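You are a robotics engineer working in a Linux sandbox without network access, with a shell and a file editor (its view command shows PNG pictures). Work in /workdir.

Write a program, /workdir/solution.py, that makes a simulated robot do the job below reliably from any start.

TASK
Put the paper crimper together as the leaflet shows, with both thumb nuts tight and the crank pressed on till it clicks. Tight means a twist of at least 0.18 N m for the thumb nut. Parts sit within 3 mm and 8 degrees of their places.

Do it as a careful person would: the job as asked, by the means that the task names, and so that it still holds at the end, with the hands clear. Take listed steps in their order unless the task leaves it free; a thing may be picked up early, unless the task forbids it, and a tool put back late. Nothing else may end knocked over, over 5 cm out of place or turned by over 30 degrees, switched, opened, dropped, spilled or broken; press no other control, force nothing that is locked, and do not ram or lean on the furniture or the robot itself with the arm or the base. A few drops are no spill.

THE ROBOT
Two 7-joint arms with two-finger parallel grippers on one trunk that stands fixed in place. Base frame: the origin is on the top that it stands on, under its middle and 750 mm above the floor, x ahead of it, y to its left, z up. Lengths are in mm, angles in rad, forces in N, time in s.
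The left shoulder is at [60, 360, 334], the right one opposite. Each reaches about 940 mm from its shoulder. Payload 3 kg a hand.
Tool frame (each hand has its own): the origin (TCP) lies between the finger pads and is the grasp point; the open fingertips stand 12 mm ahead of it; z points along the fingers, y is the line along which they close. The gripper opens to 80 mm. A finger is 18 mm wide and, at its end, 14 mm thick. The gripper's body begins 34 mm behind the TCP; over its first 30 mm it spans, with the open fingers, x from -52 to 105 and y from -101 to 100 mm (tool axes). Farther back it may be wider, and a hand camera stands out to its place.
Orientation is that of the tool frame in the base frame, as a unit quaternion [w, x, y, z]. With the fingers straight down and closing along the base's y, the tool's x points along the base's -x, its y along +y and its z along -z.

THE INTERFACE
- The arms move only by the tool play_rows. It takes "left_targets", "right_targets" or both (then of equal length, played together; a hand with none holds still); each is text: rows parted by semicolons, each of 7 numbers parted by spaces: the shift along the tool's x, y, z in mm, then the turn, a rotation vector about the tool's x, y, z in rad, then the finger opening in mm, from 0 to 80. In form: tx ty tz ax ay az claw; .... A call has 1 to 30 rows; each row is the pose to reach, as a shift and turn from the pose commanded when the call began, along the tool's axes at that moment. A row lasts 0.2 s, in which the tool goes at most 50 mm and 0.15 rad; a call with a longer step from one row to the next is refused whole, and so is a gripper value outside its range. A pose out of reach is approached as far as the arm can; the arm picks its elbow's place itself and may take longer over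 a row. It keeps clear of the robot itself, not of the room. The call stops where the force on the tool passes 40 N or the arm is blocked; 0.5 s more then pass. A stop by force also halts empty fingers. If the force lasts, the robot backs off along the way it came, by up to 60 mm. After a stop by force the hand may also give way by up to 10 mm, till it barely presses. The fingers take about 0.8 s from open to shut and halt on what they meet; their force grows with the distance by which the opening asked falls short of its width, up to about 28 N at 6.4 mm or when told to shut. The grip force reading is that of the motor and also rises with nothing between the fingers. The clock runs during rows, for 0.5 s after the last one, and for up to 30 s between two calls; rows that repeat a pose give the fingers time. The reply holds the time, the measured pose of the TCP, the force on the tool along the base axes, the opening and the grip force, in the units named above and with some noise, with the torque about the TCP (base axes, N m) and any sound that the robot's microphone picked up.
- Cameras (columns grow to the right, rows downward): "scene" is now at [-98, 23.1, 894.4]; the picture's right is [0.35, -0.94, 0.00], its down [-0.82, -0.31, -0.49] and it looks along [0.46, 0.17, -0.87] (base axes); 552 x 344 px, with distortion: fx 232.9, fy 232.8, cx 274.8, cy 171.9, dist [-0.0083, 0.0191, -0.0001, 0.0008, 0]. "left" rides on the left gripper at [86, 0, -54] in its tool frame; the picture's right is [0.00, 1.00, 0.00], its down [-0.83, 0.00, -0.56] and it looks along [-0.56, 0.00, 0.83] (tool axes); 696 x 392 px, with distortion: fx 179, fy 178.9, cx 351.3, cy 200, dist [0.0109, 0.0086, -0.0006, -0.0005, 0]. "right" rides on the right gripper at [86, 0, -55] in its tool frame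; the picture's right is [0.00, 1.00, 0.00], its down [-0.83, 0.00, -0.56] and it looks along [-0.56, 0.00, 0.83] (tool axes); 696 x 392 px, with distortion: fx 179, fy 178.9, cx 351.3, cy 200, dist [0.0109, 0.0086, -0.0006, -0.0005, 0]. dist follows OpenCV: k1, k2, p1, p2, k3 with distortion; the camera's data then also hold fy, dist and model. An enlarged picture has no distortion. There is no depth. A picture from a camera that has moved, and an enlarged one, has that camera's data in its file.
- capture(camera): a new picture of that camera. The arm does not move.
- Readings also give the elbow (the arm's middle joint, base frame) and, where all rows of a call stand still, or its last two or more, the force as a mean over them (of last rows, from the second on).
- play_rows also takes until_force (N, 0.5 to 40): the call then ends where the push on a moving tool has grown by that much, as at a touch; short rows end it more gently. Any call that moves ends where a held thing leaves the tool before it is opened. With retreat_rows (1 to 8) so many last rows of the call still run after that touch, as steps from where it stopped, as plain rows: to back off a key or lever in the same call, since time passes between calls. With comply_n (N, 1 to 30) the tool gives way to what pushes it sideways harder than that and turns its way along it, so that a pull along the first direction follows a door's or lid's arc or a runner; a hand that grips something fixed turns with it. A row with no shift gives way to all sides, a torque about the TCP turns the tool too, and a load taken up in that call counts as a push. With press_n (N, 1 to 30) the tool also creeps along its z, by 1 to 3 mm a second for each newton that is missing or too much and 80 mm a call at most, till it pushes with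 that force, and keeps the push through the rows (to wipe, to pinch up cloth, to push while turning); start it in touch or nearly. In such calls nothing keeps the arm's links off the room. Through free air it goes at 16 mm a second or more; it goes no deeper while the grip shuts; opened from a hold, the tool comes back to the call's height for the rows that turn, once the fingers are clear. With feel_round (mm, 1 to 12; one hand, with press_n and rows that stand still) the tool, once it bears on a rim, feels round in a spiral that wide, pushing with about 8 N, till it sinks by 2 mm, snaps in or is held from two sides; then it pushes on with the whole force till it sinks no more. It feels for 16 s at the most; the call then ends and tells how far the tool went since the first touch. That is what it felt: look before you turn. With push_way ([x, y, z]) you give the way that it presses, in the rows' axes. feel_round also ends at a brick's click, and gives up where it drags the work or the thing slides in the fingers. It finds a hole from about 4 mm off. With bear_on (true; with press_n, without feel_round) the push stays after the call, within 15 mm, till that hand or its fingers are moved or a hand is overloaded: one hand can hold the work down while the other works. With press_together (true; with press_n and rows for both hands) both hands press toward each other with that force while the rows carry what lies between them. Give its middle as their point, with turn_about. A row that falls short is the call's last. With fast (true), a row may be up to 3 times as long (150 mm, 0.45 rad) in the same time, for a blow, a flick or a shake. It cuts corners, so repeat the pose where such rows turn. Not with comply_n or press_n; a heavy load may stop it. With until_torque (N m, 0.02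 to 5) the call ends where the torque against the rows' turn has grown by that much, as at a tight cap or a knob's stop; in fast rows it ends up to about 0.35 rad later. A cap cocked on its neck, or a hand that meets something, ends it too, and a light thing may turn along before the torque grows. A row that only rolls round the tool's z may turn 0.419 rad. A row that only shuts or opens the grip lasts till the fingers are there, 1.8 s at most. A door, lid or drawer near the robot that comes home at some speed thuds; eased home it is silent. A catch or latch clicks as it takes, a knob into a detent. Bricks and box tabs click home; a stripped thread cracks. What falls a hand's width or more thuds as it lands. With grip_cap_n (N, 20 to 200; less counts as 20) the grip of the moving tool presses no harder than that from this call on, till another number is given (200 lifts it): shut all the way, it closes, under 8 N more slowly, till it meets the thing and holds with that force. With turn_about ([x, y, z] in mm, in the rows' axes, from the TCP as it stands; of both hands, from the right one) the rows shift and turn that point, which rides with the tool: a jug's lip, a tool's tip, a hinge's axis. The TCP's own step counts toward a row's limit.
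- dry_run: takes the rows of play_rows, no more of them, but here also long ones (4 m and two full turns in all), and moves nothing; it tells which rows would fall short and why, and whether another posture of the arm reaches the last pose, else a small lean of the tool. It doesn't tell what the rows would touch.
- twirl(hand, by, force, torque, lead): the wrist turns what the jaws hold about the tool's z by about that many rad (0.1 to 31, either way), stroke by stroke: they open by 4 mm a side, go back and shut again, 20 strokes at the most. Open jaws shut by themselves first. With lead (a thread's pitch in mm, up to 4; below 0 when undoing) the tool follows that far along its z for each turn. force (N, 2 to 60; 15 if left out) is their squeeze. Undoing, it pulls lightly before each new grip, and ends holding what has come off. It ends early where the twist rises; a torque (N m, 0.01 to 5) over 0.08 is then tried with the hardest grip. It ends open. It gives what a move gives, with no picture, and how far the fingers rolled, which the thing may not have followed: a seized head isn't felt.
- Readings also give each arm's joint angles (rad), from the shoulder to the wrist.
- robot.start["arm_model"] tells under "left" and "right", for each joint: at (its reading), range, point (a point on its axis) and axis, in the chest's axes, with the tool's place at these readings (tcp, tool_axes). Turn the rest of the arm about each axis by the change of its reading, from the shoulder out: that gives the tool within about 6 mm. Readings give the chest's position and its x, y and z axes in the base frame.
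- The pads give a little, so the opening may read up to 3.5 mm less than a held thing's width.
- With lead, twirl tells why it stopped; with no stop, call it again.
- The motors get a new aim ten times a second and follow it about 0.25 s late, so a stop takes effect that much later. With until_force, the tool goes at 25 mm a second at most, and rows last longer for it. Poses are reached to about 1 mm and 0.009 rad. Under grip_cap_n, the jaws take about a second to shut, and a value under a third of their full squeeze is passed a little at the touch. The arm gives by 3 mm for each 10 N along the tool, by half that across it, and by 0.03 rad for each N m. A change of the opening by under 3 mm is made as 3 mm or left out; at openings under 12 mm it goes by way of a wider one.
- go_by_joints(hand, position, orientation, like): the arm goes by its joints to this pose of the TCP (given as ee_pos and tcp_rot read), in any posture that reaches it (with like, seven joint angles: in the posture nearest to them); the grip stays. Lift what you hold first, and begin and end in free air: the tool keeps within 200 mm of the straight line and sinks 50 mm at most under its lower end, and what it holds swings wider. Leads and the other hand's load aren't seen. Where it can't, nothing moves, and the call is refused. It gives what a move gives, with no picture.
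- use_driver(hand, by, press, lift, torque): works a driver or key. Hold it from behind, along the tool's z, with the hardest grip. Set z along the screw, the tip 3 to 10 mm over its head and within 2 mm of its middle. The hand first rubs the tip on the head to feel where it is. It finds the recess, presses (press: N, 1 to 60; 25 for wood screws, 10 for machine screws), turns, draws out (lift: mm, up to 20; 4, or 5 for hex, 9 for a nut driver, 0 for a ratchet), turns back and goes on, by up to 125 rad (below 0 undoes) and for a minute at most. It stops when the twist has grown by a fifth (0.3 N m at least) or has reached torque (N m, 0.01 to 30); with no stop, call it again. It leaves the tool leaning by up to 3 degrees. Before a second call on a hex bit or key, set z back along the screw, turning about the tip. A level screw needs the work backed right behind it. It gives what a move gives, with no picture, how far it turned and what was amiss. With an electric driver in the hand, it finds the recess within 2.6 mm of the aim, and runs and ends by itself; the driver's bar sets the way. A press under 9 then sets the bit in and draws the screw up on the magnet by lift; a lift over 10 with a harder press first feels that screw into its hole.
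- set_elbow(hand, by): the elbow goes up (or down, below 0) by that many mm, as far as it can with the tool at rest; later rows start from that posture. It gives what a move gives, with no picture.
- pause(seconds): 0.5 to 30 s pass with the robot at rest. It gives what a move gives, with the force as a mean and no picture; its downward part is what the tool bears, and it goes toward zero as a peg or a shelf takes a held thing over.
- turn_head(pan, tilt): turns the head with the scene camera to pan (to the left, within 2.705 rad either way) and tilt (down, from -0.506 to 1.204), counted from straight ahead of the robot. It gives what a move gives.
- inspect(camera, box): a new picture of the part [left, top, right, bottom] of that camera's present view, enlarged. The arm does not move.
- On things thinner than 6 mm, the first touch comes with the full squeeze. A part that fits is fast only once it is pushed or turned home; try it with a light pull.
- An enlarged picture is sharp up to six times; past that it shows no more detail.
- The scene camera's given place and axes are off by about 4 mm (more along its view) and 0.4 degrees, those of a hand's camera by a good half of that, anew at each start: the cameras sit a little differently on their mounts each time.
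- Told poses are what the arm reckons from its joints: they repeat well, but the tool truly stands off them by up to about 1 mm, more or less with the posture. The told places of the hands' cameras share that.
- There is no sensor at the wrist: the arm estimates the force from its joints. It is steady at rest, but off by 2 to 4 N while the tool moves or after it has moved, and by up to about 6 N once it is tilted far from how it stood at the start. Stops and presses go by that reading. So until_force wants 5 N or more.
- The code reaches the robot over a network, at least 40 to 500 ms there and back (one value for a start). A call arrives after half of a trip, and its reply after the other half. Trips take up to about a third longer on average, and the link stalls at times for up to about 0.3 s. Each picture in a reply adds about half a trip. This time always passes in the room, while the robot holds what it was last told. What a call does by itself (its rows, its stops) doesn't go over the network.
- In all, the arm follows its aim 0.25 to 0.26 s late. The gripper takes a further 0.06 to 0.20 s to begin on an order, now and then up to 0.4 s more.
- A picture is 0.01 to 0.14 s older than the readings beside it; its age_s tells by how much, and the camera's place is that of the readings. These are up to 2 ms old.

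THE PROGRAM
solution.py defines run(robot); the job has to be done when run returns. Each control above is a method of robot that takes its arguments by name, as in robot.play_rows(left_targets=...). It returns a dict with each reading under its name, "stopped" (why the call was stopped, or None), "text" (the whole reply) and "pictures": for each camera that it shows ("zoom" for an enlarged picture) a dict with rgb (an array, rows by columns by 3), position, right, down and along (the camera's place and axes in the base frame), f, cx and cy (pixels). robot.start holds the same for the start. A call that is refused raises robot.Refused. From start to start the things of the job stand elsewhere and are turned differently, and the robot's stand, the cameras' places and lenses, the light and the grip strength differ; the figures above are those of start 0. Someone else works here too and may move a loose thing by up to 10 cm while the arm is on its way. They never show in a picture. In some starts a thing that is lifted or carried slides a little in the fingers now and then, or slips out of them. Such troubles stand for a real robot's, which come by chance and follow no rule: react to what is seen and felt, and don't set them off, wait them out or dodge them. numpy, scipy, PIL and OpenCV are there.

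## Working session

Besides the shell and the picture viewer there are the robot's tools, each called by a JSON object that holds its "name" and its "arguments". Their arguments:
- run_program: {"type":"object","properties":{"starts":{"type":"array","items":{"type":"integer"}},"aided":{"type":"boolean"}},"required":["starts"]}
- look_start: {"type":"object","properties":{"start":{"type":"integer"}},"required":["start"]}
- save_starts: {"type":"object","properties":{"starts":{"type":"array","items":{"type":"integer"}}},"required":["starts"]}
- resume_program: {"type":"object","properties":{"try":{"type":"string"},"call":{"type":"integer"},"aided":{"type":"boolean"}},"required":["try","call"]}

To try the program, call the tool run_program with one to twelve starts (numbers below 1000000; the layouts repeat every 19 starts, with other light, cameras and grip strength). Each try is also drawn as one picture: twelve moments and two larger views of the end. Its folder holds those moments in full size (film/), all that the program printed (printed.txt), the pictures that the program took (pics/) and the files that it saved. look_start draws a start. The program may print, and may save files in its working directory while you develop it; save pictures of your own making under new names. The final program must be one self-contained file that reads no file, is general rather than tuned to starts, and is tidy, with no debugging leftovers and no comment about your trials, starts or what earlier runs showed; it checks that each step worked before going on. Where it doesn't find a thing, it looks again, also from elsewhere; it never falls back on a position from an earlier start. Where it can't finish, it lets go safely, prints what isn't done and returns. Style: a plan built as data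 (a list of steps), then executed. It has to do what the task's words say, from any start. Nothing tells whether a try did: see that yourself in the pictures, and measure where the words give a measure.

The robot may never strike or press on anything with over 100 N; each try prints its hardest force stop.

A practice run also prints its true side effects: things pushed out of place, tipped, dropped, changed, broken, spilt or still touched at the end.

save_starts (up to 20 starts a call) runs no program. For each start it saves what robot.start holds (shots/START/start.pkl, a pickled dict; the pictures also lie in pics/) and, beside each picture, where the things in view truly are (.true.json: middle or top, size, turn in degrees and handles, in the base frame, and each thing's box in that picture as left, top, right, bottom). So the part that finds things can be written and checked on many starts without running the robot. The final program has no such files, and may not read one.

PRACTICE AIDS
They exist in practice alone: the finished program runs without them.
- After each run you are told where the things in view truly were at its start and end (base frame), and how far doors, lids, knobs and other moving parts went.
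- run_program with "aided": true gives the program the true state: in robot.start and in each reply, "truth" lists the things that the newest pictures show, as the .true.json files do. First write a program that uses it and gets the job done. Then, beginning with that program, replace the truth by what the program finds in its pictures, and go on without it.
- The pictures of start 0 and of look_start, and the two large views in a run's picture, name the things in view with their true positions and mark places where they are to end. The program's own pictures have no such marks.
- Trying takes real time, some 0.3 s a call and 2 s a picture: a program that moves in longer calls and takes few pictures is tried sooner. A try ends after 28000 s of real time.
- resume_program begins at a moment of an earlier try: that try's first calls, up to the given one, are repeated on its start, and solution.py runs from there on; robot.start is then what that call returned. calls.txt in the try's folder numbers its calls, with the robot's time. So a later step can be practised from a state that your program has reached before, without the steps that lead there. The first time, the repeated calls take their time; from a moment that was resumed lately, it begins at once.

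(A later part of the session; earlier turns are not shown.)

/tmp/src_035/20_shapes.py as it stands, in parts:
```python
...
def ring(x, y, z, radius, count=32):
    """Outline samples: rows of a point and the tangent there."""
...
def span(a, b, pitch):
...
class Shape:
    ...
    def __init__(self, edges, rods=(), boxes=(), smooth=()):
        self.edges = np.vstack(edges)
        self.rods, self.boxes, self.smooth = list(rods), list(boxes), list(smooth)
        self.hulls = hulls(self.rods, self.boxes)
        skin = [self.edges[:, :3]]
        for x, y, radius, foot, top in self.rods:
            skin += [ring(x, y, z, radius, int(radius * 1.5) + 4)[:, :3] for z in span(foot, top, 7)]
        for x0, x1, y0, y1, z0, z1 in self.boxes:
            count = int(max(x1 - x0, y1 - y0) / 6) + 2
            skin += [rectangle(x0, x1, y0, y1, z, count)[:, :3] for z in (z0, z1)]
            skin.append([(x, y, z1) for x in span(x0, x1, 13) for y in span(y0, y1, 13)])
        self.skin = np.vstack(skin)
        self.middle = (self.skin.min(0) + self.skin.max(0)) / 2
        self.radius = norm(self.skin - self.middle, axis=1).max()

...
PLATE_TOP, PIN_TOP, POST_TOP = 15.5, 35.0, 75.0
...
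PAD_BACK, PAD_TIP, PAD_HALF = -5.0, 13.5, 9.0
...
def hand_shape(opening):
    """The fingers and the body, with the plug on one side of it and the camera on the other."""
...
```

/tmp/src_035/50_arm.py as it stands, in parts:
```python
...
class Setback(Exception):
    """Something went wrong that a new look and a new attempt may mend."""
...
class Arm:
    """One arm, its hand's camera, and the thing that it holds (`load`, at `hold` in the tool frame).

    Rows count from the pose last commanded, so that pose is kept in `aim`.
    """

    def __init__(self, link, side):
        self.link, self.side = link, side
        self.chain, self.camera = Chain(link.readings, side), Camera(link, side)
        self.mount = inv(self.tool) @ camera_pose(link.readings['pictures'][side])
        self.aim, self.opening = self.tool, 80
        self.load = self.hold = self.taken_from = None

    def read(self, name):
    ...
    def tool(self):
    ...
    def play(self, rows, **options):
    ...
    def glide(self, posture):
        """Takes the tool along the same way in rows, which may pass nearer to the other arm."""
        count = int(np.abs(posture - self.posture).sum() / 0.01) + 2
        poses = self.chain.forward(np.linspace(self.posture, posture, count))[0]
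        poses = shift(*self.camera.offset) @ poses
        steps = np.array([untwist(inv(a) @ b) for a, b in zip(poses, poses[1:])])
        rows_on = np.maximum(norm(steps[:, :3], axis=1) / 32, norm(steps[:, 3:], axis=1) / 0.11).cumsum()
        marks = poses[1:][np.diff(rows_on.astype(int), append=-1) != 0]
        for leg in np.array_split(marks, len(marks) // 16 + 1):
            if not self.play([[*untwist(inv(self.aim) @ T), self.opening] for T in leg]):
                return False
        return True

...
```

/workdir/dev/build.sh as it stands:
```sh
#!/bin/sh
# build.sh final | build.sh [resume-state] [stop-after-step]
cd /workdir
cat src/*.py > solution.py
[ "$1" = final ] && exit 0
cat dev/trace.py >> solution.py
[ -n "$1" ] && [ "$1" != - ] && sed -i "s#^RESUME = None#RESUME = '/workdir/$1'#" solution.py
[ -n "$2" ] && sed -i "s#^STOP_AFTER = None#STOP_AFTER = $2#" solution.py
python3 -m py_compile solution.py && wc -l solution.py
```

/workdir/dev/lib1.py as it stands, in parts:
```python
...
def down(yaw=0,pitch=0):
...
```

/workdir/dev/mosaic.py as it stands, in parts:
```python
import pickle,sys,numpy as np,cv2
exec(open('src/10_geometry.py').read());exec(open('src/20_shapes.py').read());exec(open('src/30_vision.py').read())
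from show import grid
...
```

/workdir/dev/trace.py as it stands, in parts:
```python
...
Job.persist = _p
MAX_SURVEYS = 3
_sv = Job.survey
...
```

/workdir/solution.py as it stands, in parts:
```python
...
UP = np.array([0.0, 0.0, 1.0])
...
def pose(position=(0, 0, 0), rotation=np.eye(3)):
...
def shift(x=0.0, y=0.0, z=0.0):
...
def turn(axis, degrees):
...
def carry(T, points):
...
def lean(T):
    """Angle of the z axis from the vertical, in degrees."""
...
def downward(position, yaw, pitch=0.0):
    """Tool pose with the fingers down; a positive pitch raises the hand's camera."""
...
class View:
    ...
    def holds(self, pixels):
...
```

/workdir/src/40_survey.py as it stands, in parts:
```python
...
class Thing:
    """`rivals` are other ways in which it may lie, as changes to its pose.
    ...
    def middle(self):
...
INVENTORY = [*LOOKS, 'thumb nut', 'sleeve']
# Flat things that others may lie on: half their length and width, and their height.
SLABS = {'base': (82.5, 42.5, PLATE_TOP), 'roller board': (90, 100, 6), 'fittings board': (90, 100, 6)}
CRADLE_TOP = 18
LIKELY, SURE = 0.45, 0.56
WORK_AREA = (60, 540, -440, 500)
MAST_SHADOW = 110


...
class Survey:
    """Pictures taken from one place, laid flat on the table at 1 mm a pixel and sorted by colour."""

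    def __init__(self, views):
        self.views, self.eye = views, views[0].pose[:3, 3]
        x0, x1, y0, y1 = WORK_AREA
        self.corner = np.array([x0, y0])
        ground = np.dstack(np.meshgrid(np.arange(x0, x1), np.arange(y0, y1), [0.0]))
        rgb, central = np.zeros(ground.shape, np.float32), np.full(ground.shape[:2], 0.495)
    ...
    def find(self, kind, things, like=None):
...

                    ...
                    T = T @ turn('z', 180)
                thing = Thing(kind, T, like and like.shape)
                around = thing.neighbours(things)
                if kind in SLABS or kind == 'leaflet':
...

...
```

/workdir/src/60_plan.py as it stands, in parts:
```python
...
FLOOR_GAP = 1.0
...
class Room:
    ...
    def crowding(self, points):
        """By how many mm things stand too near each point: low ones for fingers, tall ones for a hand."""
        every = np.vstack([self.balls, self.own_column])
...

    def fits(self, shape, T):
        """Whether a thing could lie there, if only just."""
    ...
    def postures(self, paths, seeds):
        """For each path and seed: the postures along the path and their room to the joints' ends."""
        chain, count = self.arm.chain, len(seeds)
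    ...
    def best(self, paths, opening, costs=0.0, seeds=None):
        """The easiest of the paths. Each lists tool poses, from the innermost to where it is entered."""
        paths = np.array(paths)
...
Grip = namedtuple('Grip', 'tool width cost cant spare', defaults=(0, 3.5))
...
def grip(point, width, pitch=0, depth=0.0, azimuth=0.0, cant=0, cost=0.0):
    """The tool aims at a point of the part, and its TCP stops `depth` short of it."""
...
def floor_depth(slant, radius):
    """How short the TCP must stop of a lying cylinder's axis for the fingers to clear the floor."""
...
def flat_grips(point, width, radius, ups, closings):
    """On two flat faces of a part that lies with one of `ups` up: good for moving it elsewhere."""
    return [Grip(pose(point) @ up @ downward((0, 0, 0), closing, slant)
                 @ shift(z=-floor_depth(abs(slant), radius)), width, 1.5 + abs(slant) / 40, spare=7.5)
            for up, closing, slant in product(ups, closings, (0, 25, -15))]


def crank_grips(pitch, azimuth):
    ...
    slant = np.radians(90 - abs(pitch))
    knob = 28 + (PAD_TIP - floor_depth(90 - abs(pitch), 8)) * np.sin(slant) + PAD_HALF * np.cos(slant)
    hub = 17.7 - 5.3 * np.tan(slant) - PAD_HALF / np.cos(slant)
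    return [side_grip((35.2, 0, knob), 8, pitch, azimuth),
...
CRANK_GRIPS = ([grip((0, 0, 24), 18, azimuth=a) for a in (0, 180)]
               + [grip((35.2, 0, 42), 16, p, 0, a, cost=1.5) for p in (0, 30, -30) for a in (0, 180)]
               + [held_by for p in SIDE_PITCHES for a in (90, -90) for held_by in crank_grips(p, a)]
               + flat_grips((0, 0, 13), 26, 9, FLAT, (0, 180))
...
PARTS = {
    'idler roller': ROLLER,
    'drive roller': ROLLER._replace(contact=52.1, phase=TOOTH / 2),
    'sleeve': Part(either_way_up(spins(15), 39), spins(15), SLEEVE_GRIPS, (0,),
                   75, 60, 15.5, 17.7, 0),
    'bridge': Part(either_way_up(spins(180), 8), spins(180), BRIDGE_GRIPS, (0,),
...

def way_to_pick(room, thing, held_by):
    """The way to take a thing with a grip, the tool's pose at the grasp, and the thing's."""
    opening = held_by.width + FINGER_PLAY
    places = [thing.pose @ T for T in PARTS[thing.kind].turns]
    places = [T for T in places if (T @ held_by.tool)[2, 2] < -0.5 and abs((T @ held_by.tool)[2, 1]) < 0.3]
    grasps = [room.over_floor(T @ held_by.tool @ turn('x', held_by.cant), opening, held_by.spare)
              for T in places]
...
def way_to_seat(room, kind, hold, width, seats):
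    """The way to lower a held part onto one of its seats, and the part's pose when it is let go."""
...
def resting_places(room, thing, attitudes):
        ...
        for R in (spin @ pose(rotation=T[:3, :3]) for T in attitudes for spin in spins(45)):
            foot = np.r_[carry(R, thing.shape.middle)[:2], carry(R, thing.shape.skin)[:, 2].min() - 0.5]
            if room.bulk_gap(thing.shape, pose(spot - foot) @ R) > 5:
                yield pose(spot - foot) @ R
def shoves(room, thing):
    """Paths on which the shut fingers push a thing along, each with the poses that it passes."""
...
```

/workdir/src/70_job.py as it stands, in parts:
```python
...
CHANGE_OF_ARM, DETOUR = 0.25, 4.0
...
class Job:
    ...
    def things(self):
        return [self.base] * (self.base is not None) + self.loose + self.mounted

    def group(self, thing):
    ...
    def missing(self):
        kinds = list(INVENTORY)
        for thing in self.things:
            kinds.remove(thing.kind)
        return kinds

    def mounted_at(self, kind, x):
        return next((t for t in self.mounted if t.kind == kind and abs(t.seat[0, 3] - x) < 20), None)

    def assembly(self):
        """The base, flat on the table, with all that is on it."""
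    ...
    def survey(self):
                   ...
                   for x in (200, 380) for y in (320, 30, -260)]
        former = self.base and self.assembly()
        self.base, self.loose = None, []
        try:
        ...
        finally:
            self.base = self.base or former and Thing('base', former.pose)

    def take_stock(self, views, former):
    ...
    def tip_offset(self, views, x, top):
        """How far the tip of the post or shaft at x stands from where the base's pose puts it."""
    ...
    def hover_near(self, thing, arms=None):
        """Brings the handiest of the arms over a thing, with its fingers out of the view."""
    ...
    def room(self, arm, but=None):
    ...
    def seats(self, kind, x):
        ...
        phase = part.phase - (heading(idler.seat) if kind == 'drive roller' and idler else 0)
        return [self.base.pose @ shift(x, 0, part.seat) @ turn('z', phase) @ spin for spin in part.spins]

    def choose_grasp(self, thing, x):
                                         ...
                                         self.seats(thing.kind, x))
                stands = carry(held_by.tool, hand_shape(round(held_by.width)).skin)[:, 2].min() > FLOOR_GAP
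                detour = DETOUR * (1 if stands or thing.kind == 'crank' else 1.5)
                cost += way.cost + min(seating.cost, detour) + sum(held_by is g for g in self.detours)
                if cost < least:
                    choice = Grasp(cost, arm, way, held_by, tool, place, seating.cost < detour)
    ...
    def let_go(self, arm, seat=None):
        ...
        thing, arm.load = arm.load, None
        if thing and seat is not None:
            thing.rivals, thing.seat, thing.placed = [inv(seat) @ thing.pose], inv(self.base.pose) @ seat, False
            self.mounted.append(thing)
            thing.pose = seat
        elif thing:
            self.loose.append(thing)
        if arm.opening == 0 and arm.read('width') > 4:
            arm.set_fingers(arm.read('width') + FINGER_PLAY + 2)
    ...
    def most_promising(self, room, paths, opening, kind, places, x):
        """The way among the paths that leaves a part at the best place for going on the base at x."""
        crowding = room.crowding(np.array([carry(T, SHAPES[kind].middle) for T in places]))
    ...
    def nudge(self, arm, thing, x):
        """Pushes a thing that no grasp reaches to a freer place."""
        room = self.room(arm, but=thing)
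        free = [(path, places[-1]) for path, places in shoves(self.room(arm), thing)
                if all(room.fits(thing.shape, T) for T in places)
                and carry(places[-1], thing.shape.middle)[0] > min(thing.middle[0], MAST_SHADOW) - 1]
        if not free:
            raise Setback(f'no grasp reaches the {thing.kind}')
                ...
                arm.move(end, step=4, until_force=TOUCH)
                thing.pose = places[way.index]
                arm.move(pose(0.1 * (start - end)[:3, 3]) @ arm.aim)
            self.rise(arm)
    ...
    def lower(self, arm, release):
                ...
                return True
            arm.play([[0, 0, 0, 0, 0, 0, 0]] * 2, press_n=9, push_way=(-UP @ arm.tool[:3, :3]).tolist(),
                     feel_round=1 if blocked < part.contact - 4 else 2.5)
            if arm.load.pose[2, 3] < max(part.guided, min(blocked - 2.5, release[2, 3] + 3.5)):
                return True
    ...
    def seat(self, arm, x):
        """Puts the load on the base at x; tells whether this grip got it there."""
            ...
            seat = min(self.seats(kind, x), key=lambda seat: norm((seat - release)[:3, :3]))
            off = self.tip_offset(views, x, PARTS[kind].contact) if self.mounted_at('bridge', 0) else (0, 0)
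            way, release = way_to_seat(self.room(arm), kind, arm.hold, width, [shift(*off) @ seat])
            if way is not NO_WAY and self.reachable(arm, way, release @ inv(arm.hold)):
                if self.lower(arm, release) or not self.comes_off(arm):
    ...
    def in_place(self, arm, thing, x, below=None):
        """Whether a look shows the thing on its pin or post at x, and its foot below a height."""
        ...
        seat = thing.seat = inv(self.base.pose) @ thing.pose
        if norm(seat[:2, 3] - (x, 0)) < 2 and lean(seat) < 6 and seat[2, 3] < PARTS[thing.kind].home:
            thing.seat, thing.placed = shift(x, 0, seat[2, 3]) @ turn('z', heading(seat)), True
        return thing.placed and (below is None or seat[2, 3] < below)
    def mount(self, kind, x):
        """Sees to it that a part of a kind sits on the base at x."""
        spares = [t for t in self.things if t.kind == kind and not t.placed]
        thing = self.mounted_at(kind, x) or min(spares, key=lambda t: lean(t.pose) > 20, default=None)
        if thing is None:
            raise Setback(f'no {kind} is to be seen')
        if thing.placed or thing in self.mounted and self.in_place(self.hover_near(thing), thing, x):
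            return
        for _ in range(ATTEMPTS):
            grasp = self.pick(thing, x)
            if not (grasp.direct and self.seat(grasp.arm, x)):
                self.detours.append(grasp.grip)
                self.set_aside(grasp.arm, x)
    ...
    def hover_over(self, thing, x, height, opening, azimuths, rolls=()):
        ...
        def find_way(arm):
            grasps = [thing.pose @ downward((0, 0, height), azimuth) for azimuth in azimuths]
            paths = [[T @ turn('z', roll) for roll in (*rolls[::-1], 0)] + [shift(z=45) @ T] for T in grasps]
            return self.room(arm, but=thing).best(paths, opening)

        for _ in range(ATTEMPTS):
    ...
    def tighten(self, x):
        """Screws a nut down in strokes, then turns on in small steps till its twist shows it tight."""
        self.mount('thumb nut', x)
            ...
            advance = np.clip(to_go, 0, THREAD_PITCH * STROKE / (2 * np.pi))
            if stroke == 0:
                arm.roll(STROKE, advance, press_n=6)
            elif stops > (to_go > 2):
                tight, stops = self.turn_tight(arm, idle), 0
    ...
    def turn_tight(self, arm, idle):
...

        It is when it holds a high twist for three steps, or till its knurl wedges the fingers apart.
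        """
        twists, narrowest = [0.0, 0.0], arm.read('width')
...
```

```bash
cd /workdir && python3 - <<'E'
def sub(f,a,b):
    s=open(f).read(); assert s.count(a)==1,(f,a,s.count(a)); open(f,'w').write(s.replace(a,b))
H='src/20_shapes.py'
sub(H,'''            skin += [ring(x, y, z, radius, int(radius * 1.5) + 4)[:, :3] for z in span(foot, top, 7)]
''','''            count = int(radius * 1.5) + 4
            skin += [ring(x, y, z, radius, count)[:, :3] for z in span(foot, top, 7)]
''')
S='src/40_survey.py'
sub(S,'''SLABS = {'base': (82.5, 42.5, PLATE_TOP), 'roller board': (90, 100, 6), 'fittings board': (90, 100, 6)}
''','''SLABS = {'base': (82.5, 42.5, PLATE_TOP),
         'roller board': (90, 100, 6), 'fittings board': (90, 100, 6)}
''')
sub(S,'''"""Pictures taken from one place, laid flat on the table at 1 mm a pixel and sorted by colour."""''',
 '''"""Pictures from one place, laid flat on the table at 1 mm a pixel and sorted by colour."""''')
sub(S,'''}


INVENTORY''','''}
INVENTORY''')
sub(S,'''CRADLE_TOP = 18
LIKELY, SURE = 0.45, 0.56
WORK_AREA = (60, 540, -440, 500)
MAST_SHADOW = 110
''','''CRADLE_TOP = 18                     # the bridge lies on blocks of its board
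LIKELY, SURE = 0.45, 0.56           # shares of an outline that have to lie on edges
WORK_AREA = (60, 540, -440, 500)    # x from, to; y from, to
MAST_SHADOW = 110                   # nearer to the trunk, the robot hides the table
''')
sub(S,'''                thing = Thing(kind, T, like and like.shape)
''','''                thing = Thing(kind, T, like.shape if like else None)
''')
A='src/50_arm.py'
sub(A,'''    """One arm, its hand's camera, and the thing that it holds (`load`, at `hold` in the tool frame).

    Rows count from the pose last commanded, so that pose is kept in `aim`.
''','''    """One arm, its hand's camera, and the thing that it holds.

    That is the `load`, at `hold` in the tool frame; `taken_from` is the pose in which it lay.
    Rows count from the pose last commanded, so that pose is kept in `aim`.
''')
sub(A,'''        rows_on = np.maximum(norm(steps[:, :3], axis=1) / 32, norm(steps[:, 3:], axis=1) / 0.11).cumsum()
        marks = poses[1:][np.diff(rows_on.astype(int), append=-1) != 0]
''','''        shares = np.maximum(norm(steps[:, :3], axis=1) / 32, norm(steps[:, 3:], axis=1) / 0.11)
        marks = poses[1:][np.diff(shares.cumsum().astype(int), append=-1) != 0]
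''')
P='src/60_plan.py'
sub(P,'''"""By how many mm things stand too near each point: low ones for fingers, tall ones for a hand."""''',
 '''"""By how many mm things stand too near each point to leave room for a hand."""''')
sub(P,'''"""For each path and seed: the postures along the path and their room to the joints' ends."""''',
 '''"""For each path and seed: the postures along it and their room to the joints' ends."""''')
sub(P,'''"""The easiest of the paths. Each lists tool poses, from the innermost to where it is entered."""''',
 '''"""The easiest of the paths. Each lists tool poses, from the innermost to its entry."""''')
sub(P,'''    return [Grip(pose(point) @ up @ downward((0, 0, 0), closing, slant)
                 @ shift(z=-floor_depth(abs(slant), radius)), width, 1.5 + abs(slant) / 40, spare=7.5)
''','''    return [Grip(pose(point) @ up @ downward((0, 0, 0), closing, slant)
                 @ shift(z=-floor_depth(abs(slant), radius)),
                 width, cost=1.5 + abs(slant) / 40, spare=7.5)
''')
sub(P,'''    knob = 28 + (PAD_TIP - floor_depth(90 - abs(pitch), 8)) * np.sin(slant) + PAD_HALF * np.cos(slant)
''','''    beyond = PAD_TIP - floor_depth(90 - abs(pitch), 8)
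    knob = 28 + beyond * np.sin(slant) + PAD_HALF * np.cos(slant)
''')
sub(P,'''               + [grip((35.2, 0, 42), 16, p, 0, a, cost=1.5) for p in (0, 30, -30) for a in (0, 180)]
''','''               + [grip((35.2, 0, 42), 16, p, azimuth=a, cost=1.5)
                  for p in (0, 30, -30) for a in (0, 180)]
''')
sub(P,'''    places = [thing.pose @ T for T in PARTS[thing.kind].turns]
    places = [T for T in places if (T @ held_by.tool)[2, 2] < -0.5 and abs((T @ held_by.tool)[2, 1]) < 0.3]
''','''    places = [thing.pose @ T for T in PARTS[thing.kind].turns]
    places = [T for T in places if from_above(T @ held_by.tool)]
''')
sub(P,'''def way_to_pick(room, thing, held_by):
''','''def from_above(tool):
    """Whether the fingers point downward and close about level."""
    return tool[2, 2] < -0.5 and abs(tool[2, 1]) < 0.3


def way_to_pick(room, thing, held_by):
''')
sub(P,'''            foot = np.r_[carry(R, thing.shape.middle)[:2], carry(R, thing.shape.skin)[:, 2].min() - 0.5]
''','''            lowest = carry(R, thing.shape.skin)[:, 2].min()
            foot = np.r_[carry(R, thing.shape.middle)[:2], lowest - 0.5]
''')
J='src/70_job.py'
sub(J,'''        return next((t for t in self.mounted if t.kind == kind and abs(t.seat[0, 3] - x) < 20), None)
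''','''        there = (t for t in self.mounted if t.kind == kind and abs(t.seat[0, 3] - x) < 20)
        return next(there, None)
''')
sub(J,'''        former = self.base and self.assembly()
''','''        former = self.assembly() if self.base else None
''')
sub(J,'''            self.base = self.base or former and Thing('base', former.pose)
''','''            if former and self.base is None:
                self.base = Thing('base', former.pose)
''')
sub(J,'''        return [self.base.pose @ shift(x, 0, part.seat) @ turn('z', phase) @ spin for spin in part.spins]
''','''        seat = self.base.pose @ shift(x, 0, part.seat) @ turn('z', phase)
        return [seat @ spin for spin in part.spins]
''')
sub(J,'''                stands = carry(held_by.tool, hand_shape(round(held_by.width)).skin)[:, 2].min() > FLOOR_GAP
                detour = DETOUR * (1 if stands or thing.kind == 'crank' else 1.5)
                cost += way.cost + min(seating.cost, detour) + sum(held_by is g for g in self.detours)
''','''                hand = carry(held_by.tool, hand_shape(round(held_by.width)).skin)
                can_be_stood_up = hand[:, 2].min() > FLOOR_GAP
                detour = DETOUR * (1 if can_be_stood_up or thing.kind == 'crank' else 1.5)
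                tried = sum(held_by is other for other in self.detours)
                cost += way.cost + min(seating.cost, detour) + tried
''')
sub(J,'''        if thing and seat is not None:
            thing.rivals, thing.seat, thing.placed = [inv(seat) @ thing.pose], inv(self.base.pose) @ seat, False
            self.mounted.append(thing)
            thing.pose = seat
        elif thing:
            self.loose.append(thing)
''','''        if thing and seat is not None:
            thing.rivals, thing.pose = [inv(seat) @ thing.pose], seat
            thing.seat, thing.placed = inv(self.base.pose) @ seat, False
        if thing:
            self.group(thing).append(thing)
''')
sub(J,'''"""The way among the paths that leaves a part at the best place for going on the base at x."""''',
 '''"""The way among the paths that leaves a part best placed for going on the base at x."""''')
sub(J,'''        room = self.room(arm, but=thing)
        free = [(path, places[-1]) for path, places in shoves(self.room(arm), thing)
                if all(room.fits(thing.shape, T) for T in places)
                and carry(places[-1], thing.shape.middle)[0] > min(thing.middle[0], MAST_SHADOW) - 1]
''','''        room, nearest = self.room(arm, but=thing), min(thing.middle[0], MAST_SHADOW) - 1
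        free = [(path, places[-1]) for path, places in shoves(self.room(arm), thing)
                if all(room.fits(thing.shape, T) for T in places)
                and carry(places[-1], thing.shape.middle)[0] > nearest]
''')
sub(J,'''            arm.play([[0, 0, 0, 0, 0, 0, 0]] * 2, press_n=9, push_way=(-UP @ arm.tool[:3, :3]).tolist(),
                     feel_round=1 if blocked < part.contact - 4 else 2.5)
''','''            down, spiral = -UP @ arm.tool[:3, :3], 1 if blocked < part.contact - 4 else 2.5
            arm.play([[0] * 7] * 2, press_n=9, push_way=down.tolist(), feel_round=spiral)
''')
sub(J,'''            off = self.tip_offset(views, x, PARTS[kind].contact) if self.mounted_at('bridge', 0) else (0, 0)
            way, release = way_to_seat(self.room(arm), kind, arm.hold, width, [shift(*off) @ seat])
''','''            braced = self.mounted_at('bridge', 0)
            off = self.tip_offset(views, x, PARTS[kind].contact) if braced else (0, 0)
            way, release = way_to_seat(self.room(arm), kind, arm.hold, width, [shift(*off) @ seat])
''')
sub(J,'''        if norm(seat[:2, 3] - (x, 0)) < 2 and lean(seat) < 6 and seat[2, 3] < PARTS[thing.kind].home:
''','''        centred = norm(seat[:2, 3] - (x, 0)) < 2 and lean(seat) < 6
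        if centred and seat[2, 3] < PARTS[thing.kind].home:
''')
sub(J,'''        spares = [t for t in self.things if t.kind == kind and not t.placed]
        thing = self.mounted_at(kind, x) or min(spares, key=lambda t: lean(t.pose) > 20, default=None)
        if thing is None:
            raise Setback(f'no {kind} is to be seen')
        if thing.placed or thing in self.mounted and self.in_place(self.hover_near(thing), thing, x):
            return
''','''        spares = [t for t in self.things if t.kind == kind and not t.placed]
        upright_first = min(spares, key=lambda t: lean(t.pose) > 20, default=None)
        thing = self.mounted_at(kind, x) or upright_first
        if thing is None:
            raise Setback(f'no {kind} is to be seen')
        if thing in self.mounted and not thing.placed:
            self.in_place(self.hover_near(thing), thing, x)
        if thing.placed:
            return
''')
sub(J,'''            paths = [[T @ turn('z', roll) for roll in (*rolls[::-1], 0)] + [shift(z=45) @ T] for T in grasps]
''','''            paths = [[T @ turn('z', roll) for roll in (*rolls[::-1], 0)] + [shift(z=45) @ T]
                     for T in grasps]
''')
sub(J,'''"""Screws a nut down in strokes, then turns on in small steps till its twist shows it tight."""''',
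 '''"""Screws a nut down in strokes, then turns on in small steps till it is tight."""''')
sub(J,'''        It is when it holds a high twist for three steps, or till its knurl wedges the fingers apart.
''','''        It is when it holds a high twist for three steps, or till its knurl wedges the jaws apart.
''')
sub(J,'''            if stroke == 0:
''','''            if stroke == 0 and to_go > 4:
''')
sub(J,'''        return [self.base] * (self.base is not None) + self.loose + self.mounted
''','''        return ([self.base] if self.base else []) + self.loose + self.mounted
''')
sub(J,'''                thing.pose = places[way.index]
''','''                thing.pose = places[way.index]
''')
E
awk 'length>100{print FILENAME":"FNR": "$0}' src/*.py; sh dev/build.sh; python3 -m pyflakes solution.py 2>/dev/null | head
```

```text
2114 solution.py
```

```bash
cd /workdir && python3 - <<'E'
def sub(f,a,b):
    s=open(f).read(); assert s.count(a)==1,(f,a,s.count(a)); open(f,'w').write(s.replace(a,b))
J='src/70_job.py'
sub(J,'elif stops > (to_go > 2):','elif stops >= (2 if to_go > 2 else 1):')
sub('dev/trace.py','MAX_SURVEYS = 3','MAX_SURVEYS = 7')
E
sh dev/build.sh; grep -n "^CHAOS\|^MAX_SURV" solution.py; export OMP_NUM_THREADS=1; timeout 200 python3 dev/t8.py 3 9 | cut -c1-200
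```

```text
2114 solution.py
2070:MAX_SURVEYS = 7
2094:CHAOS = 0
3|sle l|bri r k0.9|thu r|cra r FLAT29 knob ->[200. -22.](1s) r p-60 knob 11s
9|idl r p-18|sle r|sle l p78 d14|bri r c10|thu r p18|cra l FLAT51 15s
```

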